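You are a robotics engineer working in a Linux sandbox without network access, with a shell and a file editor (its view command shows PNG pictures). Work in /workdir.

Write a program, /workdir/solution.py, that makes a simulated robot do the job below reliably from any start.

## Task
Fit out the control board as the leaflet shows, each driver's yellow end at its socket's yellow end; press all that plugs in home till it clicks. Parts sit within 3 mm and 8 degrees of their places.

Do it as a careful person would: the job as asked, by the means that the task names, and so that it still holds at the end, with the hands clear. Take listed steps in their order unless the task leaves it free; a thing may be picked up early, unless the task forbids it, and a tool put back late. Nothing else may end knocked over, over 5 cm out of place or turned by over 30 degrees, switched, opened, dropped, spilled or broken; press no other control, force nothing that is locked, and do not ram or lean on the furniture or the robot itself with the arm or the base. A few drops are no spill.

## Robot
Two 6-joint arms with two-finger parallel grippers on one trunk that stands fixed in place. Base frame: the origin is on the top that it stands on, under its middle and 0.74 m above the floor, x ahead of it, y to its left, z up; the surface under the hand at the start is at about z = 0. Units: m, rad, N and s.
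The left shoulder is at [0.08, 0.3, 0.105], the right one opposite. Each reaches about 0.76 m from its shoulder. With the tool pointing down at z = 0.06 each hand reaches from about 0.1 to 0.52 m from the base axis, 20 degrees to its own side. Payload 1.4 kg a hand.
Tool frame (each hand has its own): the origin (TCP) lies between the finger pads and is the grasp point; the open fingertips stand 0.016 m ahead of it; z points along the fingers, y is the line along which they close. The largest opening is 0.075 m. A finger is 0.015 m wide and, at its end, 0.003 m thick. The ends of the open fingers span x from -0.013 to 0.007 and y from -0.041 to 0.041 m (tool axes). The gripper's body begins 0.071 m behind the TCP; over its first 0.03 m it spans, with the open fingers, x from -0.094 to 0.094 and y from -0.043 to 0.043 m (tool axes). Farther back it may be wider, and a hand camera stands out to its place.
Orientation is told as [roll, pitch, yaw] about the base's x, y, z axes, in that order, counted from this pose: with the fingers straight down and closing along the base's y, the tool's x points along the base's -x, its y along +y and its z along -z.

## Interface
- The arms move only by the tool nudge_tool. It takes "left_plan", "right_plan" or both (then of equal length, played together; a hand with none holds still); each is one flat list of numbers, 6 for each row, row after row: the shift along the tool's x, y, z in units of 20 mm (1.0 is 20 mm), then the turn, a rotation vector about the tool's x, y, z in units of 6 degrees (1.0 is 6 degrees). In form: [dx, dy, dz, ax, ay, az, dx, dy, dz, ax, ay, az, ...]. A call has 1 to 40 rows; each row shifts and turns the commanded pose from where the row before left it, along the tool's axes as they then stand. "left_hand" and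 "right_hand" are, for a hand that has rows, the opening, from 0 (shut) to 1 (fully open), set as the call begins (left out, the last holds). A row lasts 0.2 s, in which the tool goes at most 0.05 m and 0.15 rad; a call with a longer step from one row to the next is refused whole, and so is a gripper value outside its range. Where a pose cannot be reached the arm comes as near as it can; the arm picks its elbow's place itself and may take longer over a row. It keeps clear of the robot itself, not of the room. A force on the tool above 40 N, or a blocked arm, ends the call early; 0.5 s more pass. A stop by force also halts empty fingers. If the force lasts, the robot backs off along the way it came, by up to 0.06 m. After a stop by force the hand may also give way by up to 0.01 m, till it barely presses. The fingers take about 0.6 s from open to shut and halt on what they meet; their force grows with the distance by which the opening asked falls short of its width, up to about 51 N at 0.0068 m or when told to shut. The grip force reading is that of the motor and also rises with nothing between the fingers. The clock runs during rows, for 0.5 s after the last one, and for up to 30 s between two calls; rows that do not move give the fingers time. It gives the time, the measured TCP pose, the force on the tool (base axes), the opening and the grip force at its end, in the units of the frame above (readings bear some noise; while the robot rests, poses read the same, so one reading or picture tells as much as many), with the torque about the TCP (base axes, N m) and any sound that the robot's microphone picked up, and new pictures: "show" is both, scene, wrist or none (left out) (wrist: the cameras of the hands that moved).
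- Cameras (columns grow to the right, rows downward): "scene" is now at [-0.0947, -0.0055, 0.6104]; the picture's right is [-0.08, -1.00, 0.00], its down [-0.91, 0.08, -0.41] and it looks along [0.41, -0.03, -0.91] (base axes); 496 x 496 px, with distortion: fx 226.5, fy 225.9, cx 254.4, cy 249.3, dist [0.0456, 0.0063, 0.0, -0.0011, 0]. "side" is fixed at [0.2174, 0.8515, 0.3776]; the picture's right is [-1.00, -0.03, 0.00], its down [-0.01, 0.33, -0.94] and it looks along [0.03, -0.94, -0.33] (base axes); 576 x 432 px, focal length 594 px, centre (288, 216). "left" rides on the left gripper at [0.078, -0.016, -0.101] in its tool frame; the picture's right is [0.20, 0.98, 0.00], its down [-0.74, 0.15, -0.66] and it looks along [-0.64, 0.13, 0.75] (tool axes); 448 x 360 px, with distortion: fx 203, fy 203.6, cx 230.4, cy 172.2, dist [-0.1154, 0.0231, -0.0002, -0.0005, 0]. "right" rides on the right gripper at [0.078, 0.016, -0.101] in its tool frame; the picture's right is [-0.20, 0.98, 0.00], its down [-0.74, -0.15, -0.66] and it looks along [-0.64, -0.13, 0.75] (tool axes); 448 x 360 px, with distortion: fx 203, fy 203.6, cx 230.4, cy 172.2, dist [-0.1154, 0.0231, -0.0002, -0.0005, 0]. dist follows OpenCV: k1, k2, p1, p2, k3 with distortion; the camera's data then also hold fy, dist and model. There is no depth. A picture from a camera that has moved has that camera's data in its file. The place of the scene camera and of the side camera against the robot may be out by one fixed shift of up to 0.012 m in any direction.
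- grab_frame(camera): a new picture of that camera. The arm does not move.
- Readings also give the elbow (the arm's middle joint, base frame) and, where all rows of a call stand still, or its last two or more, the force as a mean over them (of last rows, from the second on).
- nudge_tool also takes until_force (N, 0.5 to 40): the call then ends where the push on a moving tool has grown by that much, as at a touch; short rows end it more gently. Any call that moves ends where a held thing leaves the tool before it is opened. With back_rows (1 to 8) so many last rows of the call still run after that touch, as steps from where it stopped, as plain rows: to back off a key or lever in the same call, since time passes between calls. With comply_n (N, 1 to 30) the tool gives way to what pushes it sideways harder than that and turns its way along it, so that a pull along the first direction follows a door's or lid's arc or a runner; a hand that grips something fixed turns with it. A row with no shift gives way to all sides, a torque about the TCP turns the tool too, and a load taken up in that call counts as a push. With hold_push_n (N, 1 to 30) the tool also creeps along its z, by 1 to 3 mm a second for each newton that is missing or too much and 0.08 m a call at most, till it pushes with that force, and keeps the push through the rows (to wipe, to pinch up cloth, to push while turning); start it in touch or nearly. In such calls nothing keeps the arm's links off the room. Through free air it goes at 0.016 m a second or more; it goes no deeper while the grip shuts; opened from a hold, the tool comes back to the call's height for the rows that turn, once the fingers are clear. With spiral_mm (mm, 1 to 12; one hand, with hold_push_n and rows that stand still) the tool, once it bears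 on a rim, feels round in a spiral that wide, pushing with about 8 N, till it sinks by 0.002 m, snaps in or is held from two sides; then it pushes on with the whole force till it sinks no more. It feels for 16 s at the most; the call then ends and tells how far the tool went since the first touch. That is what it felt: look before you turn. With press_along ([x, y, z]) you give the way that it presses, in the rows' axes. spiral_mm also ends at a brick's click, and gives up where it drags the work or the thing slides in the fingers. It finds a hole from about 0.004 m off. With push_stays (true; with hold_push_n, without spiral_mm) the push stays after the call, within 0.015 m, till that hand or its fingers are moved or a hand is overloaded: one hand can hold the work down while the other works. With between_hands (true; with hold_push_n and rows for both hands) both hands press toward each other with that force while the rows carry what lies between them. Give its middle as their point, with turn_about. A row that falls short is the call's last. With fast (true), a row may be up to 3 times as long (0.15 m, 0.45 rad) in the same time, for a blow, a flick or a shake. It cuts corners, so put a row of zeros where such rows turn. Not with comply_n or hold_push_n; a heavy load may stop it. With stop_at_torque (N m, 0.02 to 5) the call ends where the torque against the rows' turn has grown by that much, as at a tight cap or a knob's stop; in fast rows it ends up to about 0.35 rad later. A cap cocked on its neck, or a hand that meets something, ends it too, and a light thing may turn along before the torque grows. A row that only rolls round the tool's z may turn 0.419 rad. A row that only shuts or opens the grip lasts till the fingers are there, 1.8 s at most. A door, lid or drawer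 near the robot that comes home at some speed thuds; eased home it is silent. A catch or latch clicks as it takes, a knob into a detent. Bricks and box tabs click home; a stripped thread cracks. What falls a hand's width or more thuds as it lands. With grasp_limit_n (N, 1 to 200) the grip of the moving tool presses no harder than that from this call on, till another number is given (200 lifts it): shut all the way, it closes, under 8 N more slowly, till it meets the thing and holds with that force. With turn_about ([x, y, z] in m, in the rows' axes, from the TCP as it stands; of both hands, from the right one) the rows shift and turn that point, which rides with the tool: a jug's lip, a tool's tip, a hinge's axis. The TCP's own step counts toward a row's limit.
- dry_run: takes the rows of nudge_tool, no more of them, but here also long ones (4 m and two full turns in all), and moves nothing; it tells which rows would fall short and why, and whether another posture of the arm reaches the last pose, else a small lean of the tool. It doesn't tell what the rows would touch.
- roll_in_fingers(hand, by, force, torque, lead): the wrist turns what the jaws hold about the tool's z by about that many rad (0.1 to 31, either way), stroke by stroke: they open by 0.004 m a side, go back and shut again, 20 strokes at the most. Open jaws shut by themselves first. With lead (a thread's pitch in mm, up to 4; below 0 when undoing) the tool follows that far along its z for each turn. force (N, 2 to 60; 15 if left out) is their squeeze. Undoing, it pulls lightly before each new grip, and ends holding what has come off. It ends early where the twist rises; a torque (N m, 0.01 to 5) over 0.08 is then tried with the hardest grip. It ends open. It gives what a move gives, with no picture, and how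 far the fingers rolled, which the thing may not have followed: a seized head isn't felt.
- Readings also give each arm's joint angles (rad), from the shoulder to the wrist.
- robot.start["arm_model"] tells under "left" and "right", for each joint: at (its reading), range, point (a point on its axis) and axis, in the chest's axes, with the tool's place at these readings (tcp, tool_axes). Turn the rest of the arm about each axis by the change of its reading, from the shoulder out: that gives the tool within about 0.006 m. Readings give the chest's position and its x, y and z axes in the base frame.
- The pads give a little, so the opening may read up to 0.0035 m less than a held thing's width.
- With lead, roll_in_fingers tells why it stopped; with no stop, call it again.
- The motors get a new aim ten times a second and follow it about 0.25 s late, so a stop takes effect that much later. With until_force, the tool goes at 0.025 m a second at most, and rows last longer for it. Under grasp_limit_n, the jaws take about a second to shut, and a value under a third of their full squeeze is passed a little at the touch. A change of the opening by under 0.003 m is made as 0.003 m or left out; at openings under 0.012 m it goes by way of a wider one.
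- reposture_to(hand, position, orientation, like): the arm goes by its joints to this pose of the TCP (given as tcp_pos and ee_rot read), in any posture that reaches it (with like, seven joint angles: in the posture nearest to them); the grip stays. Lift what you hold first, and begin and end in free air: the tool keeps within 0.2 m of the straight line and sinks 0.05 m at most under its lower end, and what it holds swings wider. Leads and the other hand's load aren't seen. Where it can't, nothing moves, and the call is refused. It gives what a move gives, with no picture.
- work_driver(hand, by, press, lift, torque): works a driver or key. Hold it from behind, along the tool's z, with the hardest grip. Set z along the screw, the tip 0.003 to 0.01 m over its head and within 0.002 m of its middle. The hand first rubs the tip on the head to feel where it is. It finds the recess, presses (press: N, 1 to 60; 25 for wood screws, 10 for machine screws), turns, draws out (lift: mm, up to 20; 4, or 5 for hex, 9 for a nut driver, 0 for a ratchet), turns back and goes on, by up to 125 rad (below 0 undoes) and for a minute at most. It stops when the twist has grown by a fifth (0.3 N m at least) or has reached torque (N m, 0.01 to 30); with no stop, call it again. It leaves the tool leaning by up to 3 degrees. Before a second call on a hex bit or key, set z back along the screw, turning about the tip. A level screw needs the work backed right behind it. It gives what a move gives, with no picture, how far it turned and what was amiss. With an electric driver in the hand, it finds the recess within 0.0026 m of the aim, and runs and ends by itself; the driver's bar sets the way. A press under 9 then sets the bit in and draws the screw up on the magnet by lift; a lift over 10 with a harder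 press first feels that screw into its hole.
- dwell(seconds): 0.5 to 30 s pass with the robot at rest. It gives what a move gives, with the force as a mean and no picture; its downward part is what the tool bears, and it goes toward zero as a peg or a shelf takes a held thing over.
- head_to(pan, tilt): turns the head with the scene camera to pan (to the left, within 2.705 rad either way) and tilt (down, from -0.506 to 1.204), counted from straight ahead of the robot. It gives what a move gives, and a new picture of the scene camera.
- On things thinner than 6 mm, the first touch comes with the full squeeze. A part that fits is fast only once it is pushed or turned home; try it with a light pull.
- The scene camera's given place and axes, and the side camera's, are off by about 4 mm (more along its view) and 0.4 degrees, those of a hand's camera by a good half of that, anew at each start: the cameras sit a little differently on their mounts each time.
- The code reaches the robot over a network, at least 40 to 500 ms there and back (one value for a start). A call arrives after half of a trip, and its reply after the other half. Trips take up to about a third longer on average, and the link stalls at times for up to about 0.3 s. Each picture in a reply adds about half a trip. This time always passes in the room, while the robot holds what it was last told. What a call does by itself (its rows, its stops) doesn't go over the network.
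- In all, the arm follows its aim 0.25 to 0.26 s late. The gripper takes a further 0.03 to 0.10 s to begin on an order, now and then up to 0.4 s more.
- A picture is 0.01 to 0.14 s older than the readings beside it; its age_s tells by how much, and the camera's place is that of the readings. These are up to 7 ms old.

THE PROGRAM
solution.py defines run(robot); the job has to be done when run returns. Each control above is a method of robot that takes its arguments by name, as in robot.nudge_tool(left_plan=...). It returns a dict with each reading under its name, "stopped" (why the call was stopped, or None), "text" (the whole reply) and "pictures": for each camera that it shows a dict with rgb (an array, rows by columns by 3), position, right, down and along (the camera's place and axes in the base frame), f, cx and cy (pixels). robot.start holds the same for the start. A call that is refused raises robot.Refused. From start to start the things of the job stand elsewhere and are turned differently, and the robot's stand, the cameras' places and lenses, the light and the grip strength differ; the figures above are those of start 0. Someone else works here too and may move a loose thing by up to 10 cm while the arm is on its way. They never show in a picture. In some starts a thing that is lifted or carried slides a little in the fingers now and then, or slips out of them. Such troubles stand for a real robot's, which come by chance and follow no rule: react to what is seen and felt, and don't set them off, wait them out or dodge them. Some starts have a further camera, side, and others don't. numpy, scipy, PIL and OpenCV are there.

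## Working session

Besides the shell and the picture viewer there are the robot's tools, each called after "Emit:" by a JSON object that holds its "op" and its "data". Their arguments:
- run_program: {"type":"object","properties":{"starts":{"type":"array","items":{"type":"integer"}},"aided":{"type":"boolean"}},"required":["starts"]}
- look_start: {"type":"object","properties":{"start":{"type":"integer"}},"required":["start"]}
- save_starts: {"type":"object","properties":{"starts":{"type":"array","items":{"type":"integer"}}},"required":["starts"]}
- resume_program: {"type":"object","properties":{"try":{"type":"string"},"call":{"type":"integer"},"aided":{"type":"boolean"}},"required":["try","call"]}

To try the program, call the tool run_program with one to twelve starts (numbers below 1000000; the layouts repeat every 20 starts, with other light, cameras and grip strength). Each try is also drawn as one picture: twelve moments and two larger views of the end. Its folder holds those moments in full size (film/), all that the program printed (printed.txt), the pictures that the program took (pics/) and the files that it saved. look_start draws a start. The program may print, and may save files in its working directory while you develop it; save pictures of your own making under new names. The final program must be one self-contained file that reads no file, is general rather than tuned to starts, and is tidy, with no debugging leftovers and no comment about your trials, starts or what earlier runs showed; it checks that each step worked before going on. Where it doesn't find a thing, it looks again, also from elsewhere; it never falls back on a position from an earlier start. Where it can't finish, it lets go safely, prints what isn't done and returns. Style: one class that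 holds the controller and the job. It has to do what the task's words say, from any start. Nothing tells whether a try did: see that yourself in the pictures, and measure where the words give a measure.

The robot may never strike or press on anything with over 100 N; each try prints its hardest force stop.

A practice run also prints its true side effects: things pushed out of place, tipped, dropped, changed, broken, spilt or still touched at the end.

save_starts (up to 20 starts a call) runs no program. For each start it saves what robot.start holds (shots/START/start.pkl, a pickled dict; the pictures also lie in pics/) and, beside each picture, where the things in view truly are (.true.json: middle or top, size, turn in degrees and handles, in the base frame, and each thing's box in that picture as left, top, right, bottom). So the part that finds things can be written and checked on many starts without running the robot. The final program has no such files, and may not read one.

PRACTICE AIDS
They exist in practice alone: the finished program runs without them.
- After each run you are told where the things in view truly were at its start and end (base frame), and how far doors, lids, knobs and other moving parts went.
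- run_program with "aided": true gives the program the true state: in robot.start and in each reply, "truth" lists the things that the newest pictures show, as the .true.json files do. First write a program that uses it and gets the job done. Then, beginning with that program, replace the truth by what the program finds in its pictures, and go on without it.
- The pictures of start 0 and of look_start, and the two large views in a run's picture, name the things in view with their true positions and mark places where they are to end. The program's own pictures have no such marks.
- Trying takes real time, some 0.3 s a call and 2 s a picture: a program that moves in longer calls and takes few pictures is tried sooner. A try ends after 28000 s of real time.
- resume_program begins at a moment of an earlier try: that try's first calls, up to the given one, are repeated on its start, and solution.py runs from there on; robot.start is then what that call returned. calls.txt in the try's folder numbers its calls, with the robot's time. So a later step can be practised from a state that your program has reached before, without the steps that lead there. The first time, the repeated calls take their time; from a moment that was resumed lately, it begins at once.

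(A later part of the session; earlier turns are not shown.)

```bash
cd /workdir; cat src/c_models.py
```

```text
from b_shapes import *


# ---------------------------------------------------------------- the robot's own shape

# Cross-sections of a finger from its tip back: z, x from, x to, inner face, outer face.
FINGER = ((15.2, -3.4, 6.5, 0, 2.5), (13.7, -5.3, 6.9, 0, 2.8), (-7.5, -24.2, 6.8, 0.3, 6.4),
          (-22.3, -37.4, 7.1, 1.3, 11.1), (-47.3, -59.6, 7.1, 2.7, 21.8), (-57.3, -81, 6, 3.5, 27.1),
          (-64, -92, 7, 3.5, 28))
TIP = np.array([1.5, 0, 15.2]) * MM


def hand_shape(hand, inner, outer=None):
    """A hand with its fingers at an opening, or with the room they sweep between two openings."""
    inner, outer = inner / MM / 2, (outer or inner) / MM / 2
    pieces = []
    for side in (-1, 1):
        cuts = [(z, x0, x1, *sorted((side * (inner + y0), side * (outer + y1)))) for z, x0, x1, y0, y1 in FINGER]
        pieces += [wedge(low, high, 'finger' if low[0] > -50 else 'unknown') for high, low in zip(cuts, cuts[1:])]
    body = [block((-96, 9), span(0, 2 * max(48, outer + 30)), (-100, -60)), block((-76, -12), (-32, 32), (-170, -100))]
    camera = [block((64, 98), span(-16 * SIDE[hand], 30), (-121, -87)),
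              block((-12, 70), span(-8 * SIDE[hand], 28), (-135, -105))]
    return solid(pieces + body + camera, blunt=0.1)


def hand_balls(hand, steps):
    """Points on a shut hand with their radii, and the side to which each moves as it opens."""
    corners = hand_shape(hand, 0).corners
    groups = [([1], 0, -1), ([7], 0, 1), ([0], 0, -1), ([6], 0, 1), ([2, 3], 1, -1), ([8, 9], 1, 1),
              ([4], 2, -1), ([10], 2, 1), ([12, 13, 14, 15], 2, 0)]
    rows = [(*point, (0, 2 * MM, 5 * MM)[level], side)
            for which, level, side in groups for point in skin(corners[which], steps[level])]
    rows = np.unique(np.round(rows, 4), axis=0)
    return Record(points=rows[:, :3], radii=rows[:, 3], sides=rows[:, 4:] * Y_AXIS / 2)


ARM_SHAPES = [solid([block((-48, 48), (-48, 48), (-105, 45))]), solid([block((-45, 45), (-42, 42), (-45, 305))]),
              solid([block((-55, 45), (-38, 38), (-40, 285))]), solid([block((-75, 45), (-42, 42), (-35, 110))])]
ARM_BALLS = [(1, (0.1, 0.18, 0.264), 0.05), (2, (0.07, 0.13, 0.19, 0.25), 0.042), (3, (0.037, 0.074), 0.045)]
STAND = solid([block((-120, 65), (-50, 50), (0, 700))] + [block((15, 105), span(y, 220), (0, 20)) for y in (-305, 305)]
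              + [block((10, 110), span(y, 100), (0, 100)) for y in (-300, 300)])
TABLE = solid([block((-300, 1200), (-1200, 1200), (-300, 0))])
BACKDROP = solid([block((-9000, 9000), (-9000, 9000), (3000, 3100), 'wood')])


# ---------------------------------------------------------------- the things of the job

HALF_TURN = pose(np.diag([-1.0, -1.0, 1.0]))
DRIVER_SOCKETS, FUSE_HOLDERS = (-72, -36, 0, 36, 72), (-88, -56, -24)


def slot(x, y, width, length, top):
    return block(span(x, width), span(y, length), (top - 1, top + 0.02), 'slot')


def board_shape():
    """The control board: x runs toward the extruder socket, y toward the terminals."""
    body = [block((-125, 125), (-85, 85), (0, 34), 'case'), block((-112.3, 112.3), (-72.2, 72.2), (38.4, 40), 'pcb'),
            block(span(22, 30.3), span(-43, 30.3), (40, 51.1), 'black'),
            block(span(72, 9.3), span(-43, 28.3), (40, 49.1), 'cream')]
    details = [slot(72, -43, 2.7, 22.2, 49.1), block(span(90, 13.35), (-85.02, -84), span(18, 5.5), 'slot')]
    details += [block(span(5.5 * k - 20, 2.8), (-85.02, -84), span(16, 17.1), 'slot') for k in range(12)]
    marks = [(10, -33, 51), (34, -33, 51), (72, -39, 49), (90, -85, 18), (-20, -85, 16), (40, -85, 16)]
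    bounds = [block((-82, 82), (46, 70), (40, 51.1))]
    for x in DRIVER_SOCKETS:
        body += [block(span(x, 19.5), span(26, 27.4), (40, 49), 'black')]
        details += [slot(x - 6.35, 26, 2.9, 21.6, 49), slot(x + 6.35, 26, 2.9, 21.6, 49),
                    block(span(x, 19.54), span(38.2, 3.04), (40, 49.1), 'yellow'),
                    rod(x, 50, 3.55, (40, 49.2), 'black'), rod(x, 50, 3.55, (49.2, 49.5), 'white'),
                    block(span(x, 18), span(65.5, 9), (40, 51.1), 'terminal')]
        marks += [(x, 42, 49), (x, 12, 49), (x, 65, 51)]
    for x in FUSE_HOLDERS:
        body += [block(span(x, 9.3), span(-43, 23.3), (40, 50.1), 'black')]
        details += [slot(x, -43, 2.9, 16.8, 50.1)]
        marks += [(x, -38, 50)]
    for x, width, length in ((-80, 7.8, 5.8), (-50, 11.8, 5.8), (-2, 15.8, 15.8), (44, 9.9, 7.9), (82, 14, 6)):
        details += [block(span(x, width), span(-13 if x == -80 else -12, length), (40, 41.7), 'black')]
        marks += [(x, -12, 42)]
    for s in (-1, 1):
        details += [block(span(s * 105, 10), (-70, 70), (-2.9, 0))]
        details += [rod(s * 102, 26, 5.5, (40, 43.1), 'steel'), rod(s * 102, 26, 2.3, (40, 59.5), 'steel'),
                    slot(22 + s * 8, -43, 2.9, 16.7, 51.1),
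                    rod(s * 106, -66, 2.9, (40, 41), 'steel'), rod(s * 106, 66, 2.9, (40, 41), 'steel')]
        bounds += [block(span(s * 102, 6), span(26, 6), (40, 60))]
        marks += [(s * 102, 26, 43), (s * 112, -72, 40), (s * 112, 72, 40), (s * 125, -85, 34)]
    return solid(body + details, body + bounds, marks=np.array(marks) * MM, blunt=0.1)


def driver_shape(colour):
    """Like every part: the plane z = 0 meets its seat, and it plugs in along -z."""
    body = [block(span(0, 15.2), span(0, 20.3), (2.5, 4.1), 'white'), block(span(0, 14), (5.3, 10), (4.1, 10), 'yellow')]
    details = [block(span(0, 10.4), (-10, 4), (4.1, 7.1), colour)]
    details += [block(span(k * 2.925, 1.3), (-10, 4), (4.1, 16), colour) for k in range(-2, 3)]
    bounds = [block(span(0, 13), (-10, 4), (4.1, 16))]
    for x in (-6.35, 6.35):
        body += [block(span(x, 2.5), span(0, 20.3), (0, 2.5), 'black')]
        details += [block(span(x, 0.64), span((k - 3.5) * 2.54, 0.64), (-6, 0), 'gold') for k in range(8)]
        bounds += [block(span(x, 0.64), span(0, 18.4), (-6, 0))]
    return solid(body + details, body + bounds, kind='driver', colour=colour, top=np.array([0, -1.5, 16]) * MM, twins=[np.eye(4)], plug=6 * MM, blunt=0.1,
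                 ups=np.array([X_AXIS, -X_AXIS, Y_AXIS, -Y_AXIS, -Z_AXIS]))


def fuse_shape(colour):
    pieces = [block(span(0, 4), span(0, 18.5), (0, 10.5), colour), block(span(0, 5), span(0, 19), (10.5, 12.5), colour)]
    pieces += [block(span(0, 0.8), span(y, 5.2), (-7, 0), 'steel') for y in (-4.65, 4.65)]
    return solid(pieces, kind='fuse', colour=colour, twins=[np.eye(4), HALF_TURN], plug=7 * MM, blunt=0.1,
                 ups=np.array([X_AXIS, -X_AXIS]))


def relay_shape():
    pieces = [block(span(0, 28), span(0, 28), (0, 25), 'orange')]
    pieces += [block(span(x, 0.8), span(y, 6.3), (-9, 0), 'steel') for x in (-8, 8) for y in (-4.3, 4.3)]
    return solid(pieces, kind='relay', colour='orange', twins=[np.eye(4), HALF_TURN], plug=9 * MM, blunt=0.1,
                 ups=np.r_[np.eye(3), -np.eye(3)])


def radio_shape():
    pieces = [block(span(0, 1.6), span(0, 25), (0, 22), 'purple'), block(span(0, 6), span(0, 25), (22, 32), 'purple'),
              block(span(0, 1.6), span(0, 21), (-6, 0), 'purple')]
    shield = block(span(0, 3), span(0, 16), (4, 20), 'shield')
    return solid(pieces + [shield], pieces, kind='radio', colour='purple', twins=[np.eye(4), HALF_TURN], plug=6 * MM, blunt=0.1,
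                 ups=np.array([X_AXIS, -X_AXIS, Z_AXIS]))


def stick_shape():
    body, plug = (span(0, 18), span(0, 9), (0, 40)), block(span(0, 12), span(0, 4.5), (-12, 0), 'steel')
    return solid([bevelled(*body, 0.9, 'ivory'), plug], [block(*body), plug], kind='stick', colour='ivory',
                 twins=[np.eye(4), HALF_TURN], plug=12 * MM, blunt=0.1, ups=np.array([Y_AXIS, -Y_AXIS]))


def bridge_shape():
    deck = [block(span(0, 220), span(0, 46), (30, 40), 'grey')]
    details = [rod(x, 0, 19, (29.98, 40.02), 'black', 16) for x in (-52, 0, 52)]
    details += [rod(x, 0, 5.5, (0, 30), 'grey') for x in (-102, 102)]
    legs = [block(span(x, 11), span(0, 11), (0, 30)) for x in (-102, 102)]
    return solid(deck + details, deck + legs, kind='bridge', colour='grey', twins=[np.eye(4), HALF_TURN], plug=16.4 * MM,
                 blunt=0.1, ups=np.array([Y_AXIS, -Y_AXIS, Z_AXIS, -Z_AXIS]))


def leaflet_steps():
    """What goes where on the control board, in the leaflet's order."""
    axis_driver = driver_shape('blue')
    rows = [(f'{name} driver', axis_driver, (x, 26, 49)) for name, x in zip(('X', 'Y', 'Z1', 'Z2'), DRIVER_SOCKETS)]
    rows += [('extruder driver', driver_shape('red'), (DRIVER_SOCKETS[-1], 26, 49))]
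    rows += [(f'{amps} A fuse', fuse_shape(colour), (x, -43, 50.1))
             for amps, colour, x in zip((10, 15, 30), ('scarlet', 'blue', 'green'), FUSE_HOLDERS)]
    rows += [('relay', relay_shape(), (22, -43, 51.1)), ('radio card', radio_shape(), (72, -43, 49.1)),
             ('memory stick', stick_shape(), (90, -85, 18)), ('fan bridge', bridge_shape(), (0, 26, 43.1))]
    return [Record(name=name, shape=shape, part=None, done=False, seat=pose(spin(X_AXIS, np.pi / 2 * (shape.kind == 'stick')), np.array(at) * MM))
            for name, shape, at in rows]


def holder(x, y, width, length, top, slots, long):
    return [block(span(x, width), span(y, length), (9, top), 'pink')] + [slot(x + s, y, 2.9, long, top) for s in slots]


def parts_board_shape(hand):
    """The board with foam holders on one hand's side, its y axis pointing away from the robot."""
    if hand == 'left':
        groups = [holder(x, y, 22.5, 29.3, 19, (-6.35, 6.35), 21.6) for x, y in ((-65, -75), (0, -75), (65, -75), (0, 0))]
        groups += [holder(-40, 75, 30.5, 30.5, 20, (-8, 8), 16.7), holder(55, 60, 12, 29, 19, (0,), 22),
                   [block(span(-65, 29.3), span(0, 22.5), (9, 19), 'pink'), slot(-65, -6.35, 21.6, 2.9, 19),
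                    slot(-65, 6.35, 21.6, 2.9, 19)]]
    else:
        groups = [holder(x, -75, 12.5, 25.5, 20, (0,), 16.8) for x in (-80, -30, 20)]
        groups += [[block(span(x, 4), span(55, 4), (9, 12), 'black')] for x in (-102, 102)]
    plate = block(span(0, 210 if hand == 'left' else 250), (-120, 120), (0, 9), 'ply')
    marks = np.r_[[g[0].verts[4:].mean(0) for g in groups], plate.verts[4:]]
    rest = [block(span(80, 12), (-78, -48), (9, 15))] * (hand == 'right')
    return solid([plate] + sum(groups, rest), [plate] + rest + [g[0] for g in groups], marks=marks, blunt=0.25)


def leaflet_shape():
    """The leaflet leans back from its foot, which runs along its y axis."""
    return solid([wedge((0, 0, 193, -210, 210), (267, 186, 195, -210, 210))])


LEAFLET_FOOT = solid([block((0, 30), (-212, 212), (0, 1), 'paper'), block((-20, 0), (-240, 240), (0, 1), 'wood'),
                      block((0, 30), (-245, -222), (0, 1), 'wood'), block((0, 30), (222, 245), (0, 1), 'wood')])
```

```bash
cd /workdir; cat src/d_vision.py
```

```text
from c_models import *


# ---------------------------------------------------------------- drawing

def lens_of(f, fy, cx, cy, dist, size):
    """A camera's optics, with the rays of its pixels at single and double density."""
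    lens = Record(K=np.array([[f, 0, cx], [0, fy, cy], [0, 0, 1]]), f=f, dist=np.array(dist, float), size=size, rays={})
    for fine in (1, 2):
        col, row = np.meshgrid(np.arange(size[0] * fine), np.arange(size[1] * fine))
        jitter = (np.stack([row, col], -1) * 0.381966 % 1 - 0.5) * (fine > 1)
        rays = rays_of(lens, (np.stack([col, row], -1) + 0.5 + jitter) / fine - 0.5).astype(F32)
        lens.rays[fine] = rays[..., 0].copy(), rays[..., 1].copy()
    (uy, ux), (vy, vx) = map(np.gradient, lens.rays[1])
    lens.stretch = np.stack([vy, -uy, -vx, ux], -1) / (ux * vy - uy * vx)[..., None]
    lens.widest = 1.05 * float(np.hypot(*lens.rays[1]).max())
    return lens


def rays_of(lens, px):
    px = np.asarray(px, float)
    flat = cv2.undistortPointsIter(px.reshape(-1, 1, 2), lens.K, lens.dist, None, None, (1, 12, 0))
    return np.concatenate([flat.reshape(px.shape), np.ones(px.shape[:-1] + (1,))], -1)


def pixels(lens, P):
    depth = np.maximum(P[..., 2], 1e-3)
    x, y = P[..., 0] / depth, P[..., 1] / depth
    r2 = np.minimum(x * x + y * y, lens.widest ** 2)
    k1, k2, p1, p2, k3 = lens.dist
    gain = 1 + r2 * (k1 + r2 * (k2 + r2 * k3))
    return np.stack([lens.K[0, 0] * (x * gain + p2 * r2) + lens.K[0, 2],
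                     lens.K[1, 1] * (y * gain + p1 * r2) + lens.K[1, 2]], -1)


def in_picture(lens, px, border=0):
    return ((px >= border) & (px <= np.subtract(lens.size, 1 + border))).all(-1)


def flow(lens, P, pivot):
    """Pixels of camera points, and how they move with a twist about the pivot."""
    px = pixels(lens, P)
    return px, np.moveaxis(pixels(lens, carry(twist(np.eye(6) * 1e-4, pivot), P)) - px, 0, -1) / 1e-4


def window_of(lens, P, pad):
    px = pixels(lens, P)
    return np.clip([px.min(0) - pad, px.max(0) + pad + 1], 0, lens.size).astype(int)


def crop(image, window, fine=1):
    (x0, y0), (x1, y1) = window * fine
    return image[y0:y1, x0:x1]


def blur(image, sigma):
    return cv2.GaussianBlur(image, (0, 0), sigma).reshape(image.shape) if sigma > 0 else image


def halved(image):
    small = cv2.resize(image, (image.shape[1] // 2, image.shape[0] // 2), interpolation=cv2.INTER_AREA)
    return small.reshape(small.shape[:2] + image.shape[2:])


def render(lens, window, shape, X, others=()):
    """Keys and inverse depth of a shape at double density; other shapes hide it. X leads into the camera's frame."""
    U, V = (crop(g, window, 2) for g in lens.rays[2])
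    nearness, keys = np.zeros(U.shape, F32), np.zeros(U.shape, np.uint8)
    for rank, (body, Y) in enumerate([(shape, X), *others]):
        if rank == 1:
            screen = np.where(nearness > 0, nearness * (1 + 0.001 * nearness), np.inf)
        verts = carry(Y, body.verts)
        px = pixels(lens, verts)
        low, high = np.minimum.reduceat(px, body.firsts), np.maximum.reduceat(px, body.firsts)
        pad = 1 + np.minimum(((high - low).max(1, keepdims=True) / 45) ** 2, 200)
        boxes = np.clip(2 * (np.stack([low - pad, high + pad + 1], 1) - window[0]), 0, U.shape[::-1]).astype(int)
        shown = (boxes[:, 1] > boxes[:, 0]).all(1) & (np.maximum.reduceat(verts[:, 2], body.firsts) > 0.01)
        for k in np.flatnonzero(shown):
            p, box = body.pieces[k], boxes[k]
            normals = p.normals @ Y[:3, :3].T
            d = p.offsets + normals @ Y[:3, 3]
            planes = (normals / np.where(abs(d) < 1e-9, 1e-9, d)[:, None]).astype(F32)
            u, v, far = crop(U, box), crop(V, box), crop(screen if rank else nearness, box).copy()
            near, ids = np.full(u.shape, np.inf, F32), np.ones(u.shape, np.uint8)
            for a, front, key in zip(planes, d < 0, p.ids):
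                w = a[0] * u + a[1] * v + a[2]
                if not front:
                    np.maximum(far, w, out=far)
                    continue
                if not rank:
                    np.copyto(ids, key, where=w < near)
                np.minimum(near, w, out=near)
            hit = (near > far) & (d < 0).any()
            np.copyto(crop(keys, box), ids, where=hit)
            if not rank:
                np.copyto(crop(nearness, box), near, where=hit)
    return keys, nearness


# ---------------------------------------------------------------- fitting a shape to a picture

def filled_in(values, weight, sigma):
    """A smooth estimate of the values from the weighted pixels, taken from farther off where there are none."""
    rows, cols = weight.shape
    sums = blur(np.concatenate([values * weight[..., None], weight[..., None]], -1), sigma)
    wide = cv2.resize(blur(cv2.resize(sums, (cols // 3 + 1, rows // 3 + 1)), sigma), (cols, rows))
    sums = sums + 0.02 * wide + 1e-4 * wide.mean((0, 1))
    return sums[..., :-1] / (sums[..., -1:] + 1e-12)


def compare(view, shape, X, others, pivot, soft):
    """Normal equations for the twist that brings the drawn shape onto the picture; shades are fitted along."""
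    lens, sigma = view.lens, np.hypot(view.blur, soft)
    window = window_of(lens, carry(X, shape.verts), 6 + 3 * soft)
    if np.diff(window, axis=0).min() < 8:
        return None
    keys, nearness = render(lens, window, shape, X, others)
    shown = np.flatnonzero(np.bincount(keys.ravel(), minlength=3)[2:]) + 2
    cover = np.stack([blur(halved((keys == k).astype(F32)), sigma) for k in (0, 1, *shown)], -1)
    back, known, cover = cover[..., 0], np.clip(1 - 8 * cover[..., 1], 0, 1), cover[..., 2:]
    image = blur(crop(view.rgb, window), soft)
    moments = np.concatenate([image, (image * image).sum(-1, keepdims=True)], -1)
    ground = filled_in(moments, known * (back > 0.97), 1.5 + soft)
    unrest, ground = np.maximum(ground[..., 3] - (ground[..., :3] ** 2).sum(-1), 0), ground[..., :3]
    weight = known * (back < 0.97) / (1 + back * back * unrest / 300)
    used = weight > 0
    if (used & (back < 0.5)).sum() < 12:
        return None

    a, y, trust, paints = cover[used], (image - back[..., None] * ground)[used], weight[used], shape.colours[shown]
    gain = ((a @ paints * y).sum() + 1) / (((a @ paints) ** 2).sum() + 1)
    stiffness = 1.5 + 15 * soft
    for _ in range(2):
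        aw = a.T * trust
        colours = np.linalg.solve(aw @ a + stiffness * np.eye(len(shown)), aw @ y + stiffness * gain * paints)
        trust = weight[used] / (1 + ((y - a @ colours) ** 2).sum(1) / 1500)
    drawn = cover @ colours.astype(F32) + back[..., None] * ground
    rest = image - drawn
    for k in np.flatnonzero((weight[used] @ a > 150) & (soft < 1)):
        drawn += cover[..., k, None] * filled_in(rest, known * cover[..., k] ** 4 + F32(1e-6), 3 + soft)
    rest = image - drawn
    error = (rest * rest).sum(-1)

    gx, gy = (cv2.Sobel(drawn, -1, *d, ksize=1) / 2 for d in ((1, 0), (0, 1)))
    noise = 60 + 0.02 * (gx * gx + gy * gy).sum(-1)
    near = cv2.dilate(nearness, np.ones((int(4 * sigma + 2) | 1,) * 2, np.uint8))[1::2, 1::2]
    used &= near > 0
    u, v = (crop(g, window)[used][:, None] for g in lens.rays[1])
    near, stretch, gx, gy = near[used][:, None], crop(lens.stretch, window)[used], gx[used], gy[used]
    gu, gv = gx * stretch[:, :1] + gy * stretch[:, 2:3], gx * stretch[:, 1:2] + gy * stretch[:, 3:]
    pull = -np.stack([gu, gv, -gu * u - gv * v], -1) * near[..., None]
    lever = np.stack([u, v, 1 + 0 * u], -1) / near[..., None] - pivot
    J = np.concatenate([pull, np.cross(lever, pull)], -1).reshape(-1, 6)
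    Jw = J.T * np.repeat((weight / (noise + blur(error, 1.0)))[used], 3)
    info, pull = Jw @ J, Jw @ rest[used].ravel()
    # Neighbouring pixels err alike, so no fit is believed to better than a part of a pixel.
    sharpness = np.trace(info[:2, :2]) / 2 * (norm(pivot) / lens.f) ** 2
    scale = 1 / (4 + sharpness * (shape.blunt * (1 + soft)) ** 2)
    misfit, plain = np.log1p(error / noise), np.log1p(((image - blur(image, 1.5 + soft)) ** 2).sum(-1) / 60)
    return Record(info=info * scale, pull=pull * scale, cost=float((weight * misfit).sum() / weight.sum()),
                  edges=float((known * (back < 0.995) * (plain - misfit)).sum()))


def align(view, shape, X, others, belief, softs):
    """The pose near X that best fits both the picture and the belief, with the last normal equations."""
    firmness, fit = np.linalg.inv(belief.cov), None
    for soft, steps in softs:
        for _ in range(steps):
            fit = compare(view, shape, X, others, belief.pivot, soft)
            if fit is None:
                return None
            fit.X = X
            step = np.linalg.solve(fit.info + firmness, fit.pull - firmness @ gap(X, belief.X, belief.pivot))
            X = twist(1.4 * step, belief.pivot) @ X
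            if step @ fit.info @ step < 0.3:
                break
    return fit


def align_all(shots, shape, X, softs, tilt=0.4):
    """Fits a shape in the base frame to several pictures, each of whose cameras may be slightly off."""
    firm, loose = np.linalg.inv(scatter(0.0008, 0.005)), np.linalg.inv(scatter(0.008, [tilt, tilt, 0.4]))
    start, poses = X, [X] * len(shots)
    for soft in softs:
        pivot, terms = carry(X, shape.middle), []
        total, pull = loose.copy(), -loose @ gap(X, start, pivot)
        for shot, Y in zip(shots, poses):
            fit = compare(shot.view, shape, shot.into @ Y, shot.others, carry(shot.into, pivot), soft)
            axes, off = np.kron(np.eye(2), shot.into[:3, :3]), gap(Y, X, pivot)
            info, own = (axes.T @ fit.info @ axes, fit.pull @ axes) if fit else (0 * firm, 0 * off)
            give = np.linalg.inv(info + firm)
            total += firm @ give @ info
            pull += firm @ give @ (own + info @ off)
            terms.append((give, own - firm @ off))
        step = np.linalg.solve(total, pull)
        poses = [twist(1.4 * give @ (own + firm @ step), pivot) @ Y for (give, own), Y in zip(terms, poses)]
        X = twist(1.4 * step, pivot) @ X
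    return X, poses, np.linalg.inv(total)


def traits(rgb):
    grey = rgb.mean(-1, keepdims=True)
    return np.concatenate([(rgb[..., :2] - rgb[..., 1:]) * (110 / (grey + 35)), 45 * np.log(grey + 18)], -1)


def peak_offset(before, at, after):
    return (before - after) / (2 * (before - 2 * at + after) - 1e-9)


def lock(view, shape, X, others, cov, pivot, reach):
    """Moves a large shape onto the picture by matching patches round its marks; also tells how many of how many agree."""
    lens = view.lens
    keys, _ = render(lens, np.array([(0, 0), lens.size]), shape, X, others)
    colours = shape.colours * np.array([1 if k[1] in (5, -1) else 0.6 for k in shape.keys], F32)[:, None]
    hidden, want = halved((keys == 1).astype(F32)), traits(blur(halved(colours[keys]), 0.8))
    have = cv2.copyMakeBorder(traits(blur(view.rgb, 0.5)), *[reach] * 4, cv2.BORDER_REPLICATE)
    marks, found, tried = carry(X, shape.marks), [], 0
    for mark, px in zip(marks, pixels(lens, marks)):
        if mark[2] < 0.03 or not in_picture(lens, px, 3):
            continue
        window = window_of(lens, mark[None], np.clip(0.015 * lens.f / mark[2], 5, 22))
        if crop(hidden, window).mean() > 0.1:
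            continue
        tried += 1
        match = cv2.matchTemplate(crop(have, window + [[0], [2 * reach]]), crop(want, window), cv2.TM_CCOEFF_NORMED)
        j, i = np.unravel_index(match.argmax(), match.shape)
        if match[j, i] > 0.4 and 0 < i < 2 * reach and 0 < j < 2 * reach:
            offset = i + peak_offset(*match[j, i - 1:i + 2]), j + peak_offset(*match[j - 1:j + 2, i])
            found.append([*mark, *(px + offset - reach)])
    if len(found) < 3:
        return X, 0, tried
    marks, seen = np.hsplit(np.array(found), [3])
    px, J = flow(lens, marks, pivot)
    firmness = np.linalg.inv(cov)
    picks = np.random.default_rng(0).random((150, len(marks))).argsort()[:, :3]
    At = J[picks].reshape(-1, 6, 6).transpose(0, 2, 1)
    steps = np.linalg.solve(At @ At.transpose(0, 2, 1) + firmness, At @ (seen - px)[picks].reshape(-1, 6, 1))[..., 0]
    error = ((seen - px - np.einsum('nij,kj->kni', J, steps)) ** 2).sum(-1)
    step = steps[np.argmin(np.minimum(error, 6).sum(1) + 0.3 * (steps @ firmness * steps).sum(1))]
    for _ in range(5):
        px, J = flow(lens, carry(twist(step, pivot), marks), pivot)
        error = ((seen - px) ** 2).sum(-1)
        Jw = J / (1 + error[:, None, None] / 1.5) ** 2
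        step += np.linalg.solve(np.einsum('nij,nik->jk', Jw, J) + firmness,
                                np.einsum('nij,ni->j', Jw, seen - px) - firmness @ step)
    return twist(step, pivot) @ X, int((error < 2).sum()), tried


# ---------------------------------------------------------------- finding a shape by its colours

def unlikeness(look, colour, shadow):
    """How unlike the traits of each pixel are to a colour, lit or in shadow at some cost; from 0 to 2.5."""
    least = 2.5
    for shade, cost in ((np.array(colour), 0), (np.multiply(colour, [0.5, 0.44, 0.37]) + [7, 5, 3], shadow)):
        own = traits(shade.astype(F32))
        vivid = np.r_[own[:2] - 11, 0]
        spread = np.diag([3.3, 3.3, 12]) ** 2 + np.outer(vivid, vivid) / 20
        off = (look - own) @ np.linalg.cholesky(np.linalg.inv(spread)).astype(F32)
        least = np.minimum(least, cost + 1.2 * np.log1p((off * off).sum(-1) / 3))
    return least


def evidence(rgb, paints, grounds):
    """How much each pixel speaks for each paint rather than for one of the background colours."""
    look = traits(rgb)
    ground = np.min([unlikeness(look, colour, 0.8) for colour in grounds], 0)
    signs = np.stack([ground - unlikeness(look, PAINT[paint], 0.2) for paint in paints], -1)
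    if 'steel' in paints:  # It mirrors the other paints.
        steel = signs[..., paints.index('steel')]
        np.maximum(steel, signs.max(-1) - 0.4, out=steel)
    return signs


def grounds_round(view, spot, radius):
    """The main colours in a ring round a camera point."""
    ring = spin(Z_AXIS, np.arange(48) * np.pi / 24)[:, None, :, 0] * radius * np.array([1.05, 1.2, 1.35, 1.5])[:, None]
    px = np.clip(pixels(view.lens, spot + ring @ facing(spot).T), 0, np.subtract(view.lens.size, 1)).astype(int)
    samples = view.rgb[px[..., 1], px[..., 0]].reshape(-1, 3)
    cv2.setRNGSeed(0)
    _, labels, colours = cv2.kmeans(samples, 4, None, (1, 8, 0), 2, cv2.KMEANS_PP_CENTERS)
    return colours[np.bincount(labels.ravel(), minlength=4) > 0.12 * len(samples)] + 1


def stencils_of(shape, size=28, count=160):
    """Where a shape's paints show from many sides."""
    if shape.stencils is None:
        cell = 2.15 * shape.radius / size
        lens = lens_of(0.2 / cell, 0.2 / cell, size / 2 - 0.5, size / 2 - 0.5, np.zeros(5), (size, size))
        k = np.arange(count)
        sides = np.swapaxes(spin(Z_AXIS, k * 2.399963) @ spin(Y_AXIS, np.arccos(1 - (2 * k + 1) / count)), 1, 2)
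        window = np.array([(0, 0), lens.size])
        keys = [render(lens, window, shape, pose(R, 0.2 * Z_AXIS - R @ shape.middle))[0] for R in sides]
        masks = np.array([halved(shape.named[k]).ravel() for k in keys])
        shape.stencils = Record(size=size, cell=cell, sides=sides, masks=masks)
    return shape.stencils


def guesses(view, shape, spot, grounds, up, keep, turns=24, slack=6):
    """Likely poses of a shape whose middle is near a camera point; those that lie flat are favoured."""
    stencils = stencils_of(shape)
    size, wide = stencils.size, stencils.size + 2 * slack
    steps = (np.arange(wide) - wide / 2 + 0.5) * stencils.cell
    plane = np.stack([*np.meshgrid(steps, steps), np.zeros((wide, wide))], -1).reshape(-1, 3)
    rolls = facing(spot) @ spin(Z_AXIS, np.arange(turns) * 2 * np.pi / turns)
    points = carry(pose(rolls, spot), plane).reshape(-1, 3)
    window = window_of(view.lens, points, 2)
    if np.diff(window, axis=0).min() < 4:
        return []
    signs = evidence(crop(view.rgb, window), shape.names, grounds) * crop(view.open, window)[..., None]
    signs = blur(signs, 0.5 * stencils.cell * view.lens.f / norm(spot))
    px = (pixels(view.lens, points) - window[0]).astype(F32).reshape(-1, wide, 2)
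    patches = np.stack([cv2.remap(s.copy(), px, None, cv2.INTER_LINEAR) for s in np.moveaxis(signs, -1, 0)], -1)
    patches = patches.reshape(turns, wide, wide, -1)
    shifts = np.array([(i, j) for i in range(0, 2 * slack + 1, 2) for j in range(0, 2 * slack + 1, 2)])
    scores = np.stack([patches[:, j:j + size, i:i + size].reshape(turns, -1) @ stencils.masks.T for i, j in shifts])
    centres = carry(pose(rolls, spot), np.pad(shifts[scores.argmax(0)] - slack, [(0, 0), (0, 0), (0, 1)]) * stencils.cell)
    R, scores = (rolls[:, None] @ stencils.sides).reshape(-1, 3, 3), scores.max(0).ravel()
    scores = scores + 0.15 * abs(scores.max()) * abs(up @ R).max(1) ** 8
    found = []
    for _ in range(keep):
        k = scores.argmax()
        found.append(pose(R[k], centres.reshape(-1, 3)[k] - R[k] @ shape.middle))
        for twin in shape.twins:
            scores[(R * (R[k] @ twin[:3, :3])).sum((1, 2)) > 1 + 2 * np.cos(0.6)] = -np.inf
    return found


def merit(view, shape, X, others, grounds, reach=0):
    """The best shift of a shape in the picture within reach, the evidence for it, and the pixels it covers."""
    window = window_of(view.lens, carry(X, shape.verts), 2)
    if np.diff(window, axis=0).min() < 4:
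        return X, 0, 0
    masks = halved(shape.named[render(view.lens, window, shape, X, others)[0]])
    wide = window + [[-reach], [reach]]
    inside = np.clip(wide, 0, view.lens.size)
    signs = evidence(crop(view.rgb, inside), shape.names, grounds) * crop(view.open, inside)[..., None]
    signs = np.pad(signs, [*abs(wide - inside).T[::-1], (0, 0)])
    match = sum(cv2.matchTemplate(signs[..., k], masks[..., k], cv2.TM_CCORR) for k in range(masks.shape[-1]))
    j, i = np.unravel_index(match.argmax(), match.shape)
    middle = carry(X, shape.middle)
    ray = rays_of(view.lens, pixels(view.lens, middle) + (i - reach, j - reach))
    return shifted(X, unit(ray) * norm(middle) - middle), float(match[j, i]), float(masks.sum())


PLAN_CELL, PLAN_LOW, PLAN_HIGH = 0.003, np.array([0, -0.7]), np.array([0.8, 0.7])


def plan_pixels(view, camera, height):
    """For the cells of a level grid over the table: their pixels, and whether the picture shows them."""
    x, y = np.meshgrid(*map(np.arange, PLAN_LOW, PLAN_HIGH, [PLAN_CELL] * 2))
    P = carry(inv(camera), np.stack([x, y, np.full(x.shape, height)], -1).reshape(-1, 3)).reshape(x.shape + (3,))
    px = pixels(view.lens, P).astype(F32)
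    shown = in_picture(view.lens, px, 1) & (norm(P[..., :2]) < view.lens.widest * P[..., 2])
    return px * shown[..., None], shown * cv2.remap(view.open, px * shown[..., None], None, cv2.INTER_LINEAR)


def plan_of(views, height, paints, grounds):
    """The evidence for each paint on a level grid, as the mean over pictures given with their cameras."""
    total, weight = 0, 0.05
    for view, camera in views:
        px, shown = plan_pixels(view, camera, height)
        signs = evidence(cv2.remap(view.rgb, px, None, cv2.INTER_LINEAR), paints, grounds)
        total, weight = total + signs * shown[..., None], weight + shown[..., None]
    return (total / weight).astype(F32)


def plan_search(plan, shape, paints, yaws, lying=np.eye(3)):
    """For each turn about the vertical: how well a shape's top view fits the plan at best, and its pose there."""
    size = 2 * int(shape.radius / PLAN_CELL) + 3
    lens = lens_of(5 / PLAN_CELL, 5 / PLAN_CELL, size // 2, size // 2, np.zeros(5), (size, size))
    top_view = pose(DOWN @ lying, 5 * Z_AXIS - DOWN @ lying @ shape.middle)
    masks = halved(shape.named[render(lens, np.array([(0, 0), lens.size]), shape, top_view)[0]])[:, ::-1]
    found = []
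    for yaw in yaws:
        turn = cv2.getRotationMatrix2D((size // 2, size // 2), -np.degrees(yaw), 1)
        match = sum(cv2.filter2D(plan[..., k], -1, cv2.warpAffine(masks[..., shape.names.index(paint)], turn, (size, size)),
                                 borderType=cv2.BORDER_CONSTANT) for k, paint in enumerate(paints))
        j, i = np.unravel_index(match.argmax(), match.shape)
        R = spin(Z_AXIS, yaw) @ lying
        origin = PLAN_LOW + np.array([i, j]) * PLAN_CELL - (R @ shape.middle)[:2]
        found.append((float(match[j, i]), pose(R, [*origin, -(shape.verts @ R[2]).min()])))
    return sorted(found, key=lambda f: -f[0])
```

```bash
cd /workdir; cat src/e_filter.py src/f_motion.py
```

```text
from d_vision import *


# ---------------------------------------------------------------- the controller and the job

# Errors of an arm in the filter's state: joint offsets, their drift with posture, sag per N m, camera mount, base.
OFFSET, DRIFT, SAG, MOUNT, BASE = (np.arange(k, min(k + 6, 27)) for k in range(0, 27, 6))
DRIFT_SIZE = 0.0025
ARM_ERRORS = np.r_[np.radians([0.8, 0.7, 0.9, 4, 2.2, 3.2]), [DRIFT_SIZE] * 6, np.array([1, 1, 1.5, 3, 5, 5]) * 1e-3,
                   [0.0028] * 3, [0.003] * 3, [0.0025] * 3]
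USUAL_SAG = np.array([0, 0.5, 1.5, 3.5, 2, 0]) * 1e-3
FIRST = {'left': 0, 'right': 27, 'scene': 54, 'things': 60}


def arm_scatter(hand):
    """Covariance of an arm's errors: whatever its joints' offsets are, its readings are nearly right at home."""
    home = joints_for(hand, pose(DOWN, [0.4, 0.3 * SIDE[hand], 0.12]))[0]
    mix = np.diag(ARM_ERRORS)
    mix[BASE, :6] = (tool_at(hand, home) - tool_at(hand, home + mix[:6, :6] / 100))[:, :3, 3].T * 100
    return mix @ mix.T


class Setback(Exception):
    """A step did not work; the caller may try it again."""


class Job:
    """Holds what is known about the robot and the table, moves the arms and fits the parts."""

    def setup(self, robot):
        self.robot = robot
        self.rng = np.random.default_rng(0)
        self.lenses, self.gains, self.things = {}, {}, []
        self.state = np.zeros(FIRST['things'])
        self.cov = np.diag(np.r_[np.zeros(FIRST['scene']), [0.008] * 3, [0.007] * 3] ** 2)
        for hand in HANDS:
            cells = slice(FIRST[hand], FIRST[hand] + len(ARM_ERRORS))
            self.cov[cells, cells] = arm_scatter(hand)
        self.mounts = {h: inv(tool_reading(robot.start, h)) @ camera_reading(robot.start['pictures'][h]) for h in HANDS}
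        self.q, self.opening, self.aims, self.fences, self.clicks = {}, {}, {}, [], 0
        self.balls = {hand: hand_balls(hand, (0.006, 0.014, 0.035)) for hand in HANDS}
        self.close_balls = {hand: hand_balls(hand, (0.004, 0.016, 0.05)) for hand in HANDS}
        self.note(robot.start)
        self.board, self.leaflet = self.add('control board', board_shape()), self.add('leaflet', leaflet_shape())
        self.trays = {hand: self.add('parts board', parts_board_shape(hand)) for hand in HANDS}
        self.steps = leaflet_steps()
        self.parts = [self.add(step.shape.kind, step.shape) for step in self.steps]

    # ------------------------------------------------------------ the filter

    def add(self, name, shape, **more):
        thing = Record(name=name, shape=shape, X=None, holder=None, cells=np.arange(6) + len(self.state), **more)
        self.state, self.cov = np.pad(self.state, (0, 6)), np.pad(self.cov, (0, 6))
        self.things.append(thing)
        return thing

    def place(self, thing, X, cov, holder=None):
        """Starts the estimate of a thing anew, in the frame of the table or of the hand or board that holds it."""
        thing.X, thing.holder = X, holder
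        self.cov[thing.cells], self.cov[:, thing.cells] = 0, 0
        self.loosen(thing, cov)

    def loosen(self, thing, cov):
        self.cov[np.ix_(thing.cells, thing.cells)] += cov

    def note(self, reply):
        """Takes in the readings of a reply."""
        self.reply = reply
        self.clicks += any(sound in str(reply.get('heard')) for sound in ('snap', 'click'))
        for hand in HANDS:
            q = joints_for(hand, tool_reading(reply, hand))[0]
            moved = norm(q - self.q.get(hand, q))
            if moved > 0.002:
                kept, cells = 0.96 * np.exp(-moved / 0.8), FIRST[hand] + DRIFT
                self.state[cells] *= kept
                self.cov[cells] *= kept
                self.cov[:, cells] *= kept
                self.cov[cells, cells] += (1 - kept ** 2) * DRIFT_SIZE ** 2
            self.q[hand], self.opening[hand] = q, reply[hand + '_gripper_width']

    def joint_errors(self, hand, q, state):
        e = state[..., FIRST[hand]:]
        return e[..., OFFSET] + e[..., DRIFT] + (e[..., SAG] + USUAL_SAG) * gravity_torques(hand, q)

    def links(self, hand, q, state=None):
        """Where the links and the tool truly are at these joint readings."""
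        state = self.state if state is None else state
        return shifted(link_frames(hand, q + self.joint_errors(hand, q, state)), state[..., None, FIRST[hand] + BASE])

    def tool(self, hand, state=None):
        return self.links(hand, self.q[hand], state)[..., -1, :, :]

    def joints(self, hand, M):
        """The joint readings at which the tool truly is at these poses, and their room to the limits."""
        true, room = joints_for(hand, shifted(M, -self.state[FIRST[hand] + BASE]))
        q = true - self.joint_errors(hand, true - self.joint_errors(hand, true, self.state), self.state)
        return q, np.minimum(room, joint_room(q))

    def mount(self, hand, state):
        return twist(state[..., FIRST[hand] + MOUNT], self.mounts[hand][:3, 3]) @ self.mounts[hand]

    def camera(self, view, state=None):
        """The frame in which a measurement is made: that of a picture's camera, or the control board's for a touch."""
        state = self.state if state is None else state
        if view is self.board:
            return self.where(self.board, state)
        if view.name == 'scene':
            return twist(state[..., FIRST['scene']:FIRST['things']], view.given[:3, 3]) @ view.given
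        return self.links(view.name, view.q[view.name], state)[..., -1, :, :] @ self.mount(view.name, state)

    def where(self, thing, state=None):
        """A thing's pose in the base frame."""
        X = thing.X
        if state is not None and len(thing.cells):
            X = twist(state[..., thing.cells], carry(X, thing.shape.middle)) @ X
        if thing.holder is None:
            return X
        return (self.tool(thing.holder, state) if thing.holder in HANDS else self.where(self.board, state)) @ X

    def middle(self, thing):
        return carry(self.where(thing), thing.shape.middle)

    def belief(self, thing, view, state=None, pivot=None):
        """A thing's pose as a camera should see it, how that depends on the state, and how sure it is."""
        state = self.state if state is None else state
        cells = np.unique(np.r_[:FIRST['things'], self.board.cells, thing.cells])
        states = np.tile(state, (len(cells) + 1, 1))
        states[np.arange(len(cells)) + 1, cells] += 1e-4
        X = inv(self.camera(view, states)) @ self.where(thing, states)
        pivot = carry(X[0], thing.shape.middle) if pivot is None else pivot
        J = np.zeros((6, len(state)))
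        J[:, cells] = gap(X[1:], X[0], pivot).T / 1e-4
        return Record(X=X[0], pivot=pivot, J=J, cov=J @ self.cov @ J.T + 1e-10 * np.eye(6))

    def fuse(self, thing, view, fit, pivot):
        """Updates the whole state with the fit of one thing in one picture."""
        state = self.state
        for _ in range(3):
            belief = self.belief(thing, view, state, pivot)
            miss = gap(fit.X, belief.X, pivot) + belief.J @ (state - self.state)
            gain = self.cov @ belief.J.T @ np.linalg.inv(np.eye(6) + fit.info @ belief.cov)
            state = self.state + gain @ (fit.pull + fit.info @ miss)
        self.cov -= gain @ fit.info @ belief.J @ self.cov
        self.state, self.cov = state, (self.cov + self.cov.T) / 2
        for other in self.things:
            if other.X is not None:
                other.X = twist(state[other.cells], carry(other.X, other.shape.middle)) @ other.X
            state[other.cells] = 0

    # ------------------------------------------------------------ pictures

    def view_of(self, name, picture):
        """A picture at full and at half size."""
        views, rgb = [], picture['rgb'].astype(F32) * self.gains.get(name, F32(1))
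        for k in (1, 2):
            optics = (picture['f'] / k, picture.get('fy', picture['f']) / k, (picture['cx'] + 0.5) / k - 0.5,
                      (picture['cy'] + 0.5) / k - 0.5, tuple(picture.get('dist', [0] * 5)), rgb.shape[1::-1])
            if optics not in self.lenses:
                self.lenses[optics] = lens_of(*optics)
            views.append(Record(name=name, rgb=rgb, lens=self.lenses[optics], blur=0.65 if k == 1 else 0.4,
                                given=camera_reading(picture), q=dict(self.q), opening=dict(self.opening),
                                open=np.ones(rgb.shape[:2], F32)))
            rgb = halved(rgb)
        views[0].half = views[1]
        return views[0]

    def balance(self, name, picture):
        """Sets a camera's colour gains so that the wood in its picture has its usual colour."""
        view = self.masked(self.view_of(name, picture))
        px, shown = plan_pixels(view, self.camera(view), 0)
        near = (shown > 0.99)[60:-60, 35:190]
        rgb = cv2.remap(view.rgb, px, None, cv2.INTER_LINEAR)[60:-60, 35:190][near]
        wood = rgb[(rgb[:, 0] > 1.05 * rgb[:, 1]) & (rgb[:, 1] > 1.1 * rgb[:, 2]) & (rgb[:, 0] > 70)]
        self.gains[name] = (np.array(PAINT['wood']) / np.median(wood, 0)).astype(F32)

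    def masked(self, view, thing=None, things=None):
        """The view with what the robot and known things cover marked as not open."""
        others = self.others(view, thing, things)
        keys, _ = render(view.half.lens, np.array([(0, 0), view.half.lens.size]), BACKDROP, np.eye(4), others)
        covered = cv2.dilate((keys == 1).astype(np.uint8), np.ones((3, 3), np.uint8))
        view.open = 1 - cv2.resize(covered.astype(F32), view.lens.size)
        return view

    def arm_shapes(self, hand, view=None):
        """An arm and its hand as they stand now, or as they stood for a picture."""
        frames = self.links(hand, (view or self).q[hand])
        return list(zip(ARM_SHAPES, frames)) + [(hand_shape(hand, (view or self).opening[hand]), frames[-1])]

    def others(self, view, thing=None, things=None):
        """What may hide a thing in a picture, in the camera's frame."""
        shapes = [(t.shape, shifted(self.where(t), -0.003 * Z_AXIS * (t in self.trays.values())))
                  for t in (self.things if things is None else things) if t is not thing and t.X is not None]
        shapes += self.arm_shapes('left', view) + self.arm_shapes('right', view)
        into = inv(self.camera(view))
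        return [(shape, into @ X) for shape, X in shapes]

    def sight_fingers(self, view):
        """Learns how the camera sits on its hand from the fingers in its picture."""
        hand = view.name
        fingers = Record(shape=hand_shape(hand, self.opening[hand]), X=np.eye(4), holder=hand, cells=np.arange(0))
        belief = self.belief(fingers, view)
        fit = align(view.half, fingers.shape, belief.X, [], belief, [(4, 10), (2, 8), (0.8, 4)])
        fit = fit and align(view, fingers.shape, fit.X, [], belief, [(0, 6)])
        if fit:
            self.fuse(fingers, view, fit, belief.pivot)

    def sight_large(self, thing, view):
        """Measures the control board or a parts board in a picture; tells whether it is there, or None if little shows."""
        belief, others, shape = self.belief(thing, view), self.others(view, thing), thing.shape
        px, J = flow(view.lens, carry(belief.X, shape.marks), belief.pivot)
        shown = in_picture(view.lens, px, 5) & (carry(belief.X, shape.marks)[:, 2] > 0.03)
        if shown.sum() < 3:
            return None
        doubt = np.sqrt(np.einsum('nij,jk,nik->n', J, belief.cov, J)[shown].max())
        X = belief.X
        if doubt > 3:
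            X = lock(view.half, shape, X, others, belief.cov, belief.pivot, int(min(doubt + 3, 26)))[0]
        X, agree, tried = lock(view, shape, X, others, belief.cov + scatter(0.001, 0.005), belief.pivot, 8)
        enough = min(5, 1 + len(shape.marks) // 4, 3 if doubt < 4 and 2 * agree >= tried else 5)
        fit = agree >= enough and align(view, shape, X, others, belief, [(0, 4)])
        if not fit:
            if thing is self.board: self.log('large-no', thing.name, view.name, 'doubt', doubt, 'agree', agree, tried)
            return False if tried > 8 else None
        miss = gap(fit.X, belief.X, belief.pivot)
        self.log('large', thing.name, view.name, 'doubt', doubt, 'agree', agree, tried, 'cost', fit.cost, 'miss', miss * 1e3, 'chi', miss @ np.linalg.solve(belief.cov, miss))
        self.fuse(thing, view, fit, belief.pivot)
        return True

    def log(self, *words):
        print(*[np.round(w, 2) if isinstance(w, (float, np.ndarray, np.floating)) else w for w in words], flush=True)
from e_filter import *

JOINT_WEIGHTS = np.array([1, 1, 1, 0.7, 0.7, 0.45])
REST = np.array([0.35, -0.6, 1.75, 1.3, 0, 0])
STILL = [0.0] * 6


class Job(Job):
    # ------------------------------------------------------------ moving

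    def held(self, hand):
        return next((t for t in self.things if t.holder == hand), None)

    def walls(self, hand=None, without=()):
        """All that a hand must keep clear of; with no hand, the same without the arms."""
        shapes = [(TABLE, np.eye(4)), (STAND, np.eye(4))] + self.fences
        shapes += self.arm_shapes(OTHER[hand]) if hand else []
        shapes += [(t.shape, self.where(t)) for t in self.things
                   if t.X is not None and t not in without and t.holder not in set(HANDS) - {OTHER.get(hand)}]
        return joined([walls_of(*shape) for shape in shapes])

    def room(self, hand, q, walls, opening=None, load=True, beyond=0.03):
        """How far an arm, its hand and its load stay off the walls at these joint readings."""
        frames, balls, part = self.links(hand, q), self.balls[hand], self.held(hand)
        points, radii = balls.points + balls.sides * (self.opening[hand] if opening is None else opening), balls.radii
        if load and part:
            points, radii = np.r_[points, carry(part.X, part.shape.skin)], np.pad(radii, (0, len(part.shape.skin)))
        room = clearance(walls, carry(frames[..., -1, :, :], points), radii, beyond)
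        for link, heights, radius in ARM_BALLS:
            centres = carry(frames[..., link, :, :], np.outer(heights, Z_AXIS))
            room = np.minimum(room, clearance(walls, centres, radius, beyond))
        return room

    def nudge(self, hand, rows=STILL, opening=None, **options):
        if opening is not None:
            options[hand + '_hand'] = float(np.clip(opening / FULL_OPENING, 0, 1))
        self.note(self.robot.nudge_tool(**{hand + '_plan': np.ravel(rows).tolist()}, **options))
        for part in filter(None, map(self.held, HANDS)):
            if self.opening[part.holder] < 0.0003:
                part.X = part.holder = None
                raise Setback(f'the {part.name} has slipped out of the fingers')
        return self.reply

    def follow(self, hand, q, **options):
        """Moves along joint readings that begin with the present ones; tells why it stopped early, if it did."""
        rows = rows_for(tool_at(hand, q))
        for first in range(0, len(rows), 40):
            stopped = self.nudge(hand, rows[first:first + 40], **options)['stopped']
            if stopped:
                return stopped
        return None

    def leg(self, hand, start, end, step=0.04, turn=0.14):
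        """Joint readings on the straight way between two postures, near enough to each other to be rows."""
        rows = rows_for(tool_at(hand, np.linspace(start, end, 11)))
        count = 10 * max(norm(rows[:, :3]).max() * 0.02 / step, norm(rows[:, 3:]).max() * np.radians(6) / turn)
        return np.linspace(start, end, int(count) + 2)

    def route(self, hand, goal, margin=0.022):
        """Postures that lead to the goal clear of everything, found on a lazily checked random roadmap."""
        walls, ends = self.walls(hand), np.array([self.q[hand], goal])
        end_room, end_tools = self.room(hand, ends, walls), self.links(hand, ends)[:, -1]

        def clear(q):
            corners = carry(self.links(hand, q)[:, -1], [TIP, (0.09, 0, -0.1), (-0.09, 0, -0.1)])
            away = norm(corners[:, None] - carry(end_tools, [TIP, (0.09, 0, -0.1), (-0.09, 0, -0.1)])).max(-1)
            return self.room(hand, q, walls) > np.minimum(margin, (end_room - 0.002 + 0.15 * away).min(1))

        if clear(self.leg(hand, *ends, 0.012, 0.07)).all():
            return ends
        backed = [shifted(M, way * far) for M in end_tools for far in (0.03, 0.07)
                  for way in (Z_AXIS, -M[:3, 2], unit(Z_AXIS - M[:3, 2] + 1e-3))]
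        backed, reach = self.joints(hand, np.array(backed))
        for spread in (0.35, 0.7):
            nodes = ends[0] + self.rng.random((120, 1)) * (ends[1] - ends[0]) + spread * self.rng.normal(size=(120, 6))
            nodes = np.r_[backed[reach > 0.03], np.clip(nodes, JOINT_LOW + 0.1, JOINT_HIGH - 0.1)]
            nodes = np.r_[ends, nodes[clear(nodes)][:60]]
            cost, checked = norm((nodes[:, None] - nodes) * JOINT_WEIGHTS) + 0.1, set()
            for _ in range(150):
                way = cheapest_way(cost)
                if way is None:
                    break
                for a, b in sorted(set(zip(way, way[1:])) - checked):
                    if not clear(self.leg(hand, nodes[a], nodes[b], 0.012, 0.07)).all():
                        cost[a, b] = cost[b, a] = np.inf
                        break
                    checked.add((a, b))
                else:
                    return nodes[way]
        return None

    def travel(self, hand, goal, postures=None):
        """Goes to a posture by a clear way."""
        for _ in range(2):
            postures = self.route(hand, goal) if postures is None else postures
            if postures is None:
                raise Setback(f'the {hand} hand finds no clear way')
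            path = np.concatenate([self.leg(hand, a, b) for a, b in zip(postures, postures[1:])])
            stopped, postures = self.follow(hand, path), None
            if stopped:
                raise Setback(f'the {hand} hand was stopped: {stopped}')
            if norm(rows_for(tool_at(hand, np.array([self.q[hand], goal])))[0]) < 1:
                return
        raise Setback(f'the {hand} hand falls short of its goal')

    def rest(self, hand):
        goal = REST * [SIDE[hand], 1, 1, 1, 1, 1]
        if norm(self.q[hand] - goal) > 0.2:
            self.travel(hand, goal)

    def slide(self, hand, M, step=0.015, **options):
        """Moves the tool straight to a pose."""
        q, _ = self.joints(hand, straight(self.tool(hand), M, step))
        return self.follow(hand, q, **options)

    def viewpoint(self, hand, spot, near, far, cost, target=None, top=-0.6, count=4000):
        """Goes to a posture whose camera sees the spot; cost rates the directions and distances it is seen from."""
        side, distance = unit(self.rng.normal(size=(count, 3))), self.rng.uniform(near, far, count)
        ray = np.c_[self.rng.uniform(-0.5, 0.5, count), self.rng.uniform(top, -0.25, count), np.ones(count)]
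        R = facing(-side) @ spin(Z_AXIS, self.rng.uniform(-np.pi, np.pi, count)) @ np.swapaxes(facing(ray), 1, 2)
        q, reach = self.joints(hand, pose(R, spot + side * distance[:, None]) @ inv(self.mount(hand, self.state)))
        total = cost(side, distance) + 0.25 * norm((q - self.q[hand]) * JOINT_WEIGHTS)
        order = [k for k in np.argsort(total) if reach[k] > 0.08 and np.isfinite(total[k])]
        walls, screens = self.walls(hand), self.walls(hand, [target])
        for first in range(0, len(order), 25):
            some = np.array(order[first:first + 25])
            sight = spot + side[some, None] * np.linspace(0.18 * distance[some], distance[some], 20).T[..., None]
            for k in some[(self.room(hand, q[some], walls) > 0.02) & (clearance(screens, sight) > 0.002)][:2]:
                postures = self.route(hand, q[k])
                if postures is not None:
                    self.travel(hand, q[k], postures)
                    return side[k]
        raise Setback(f'the {hand} camera cannot see the spot')
```

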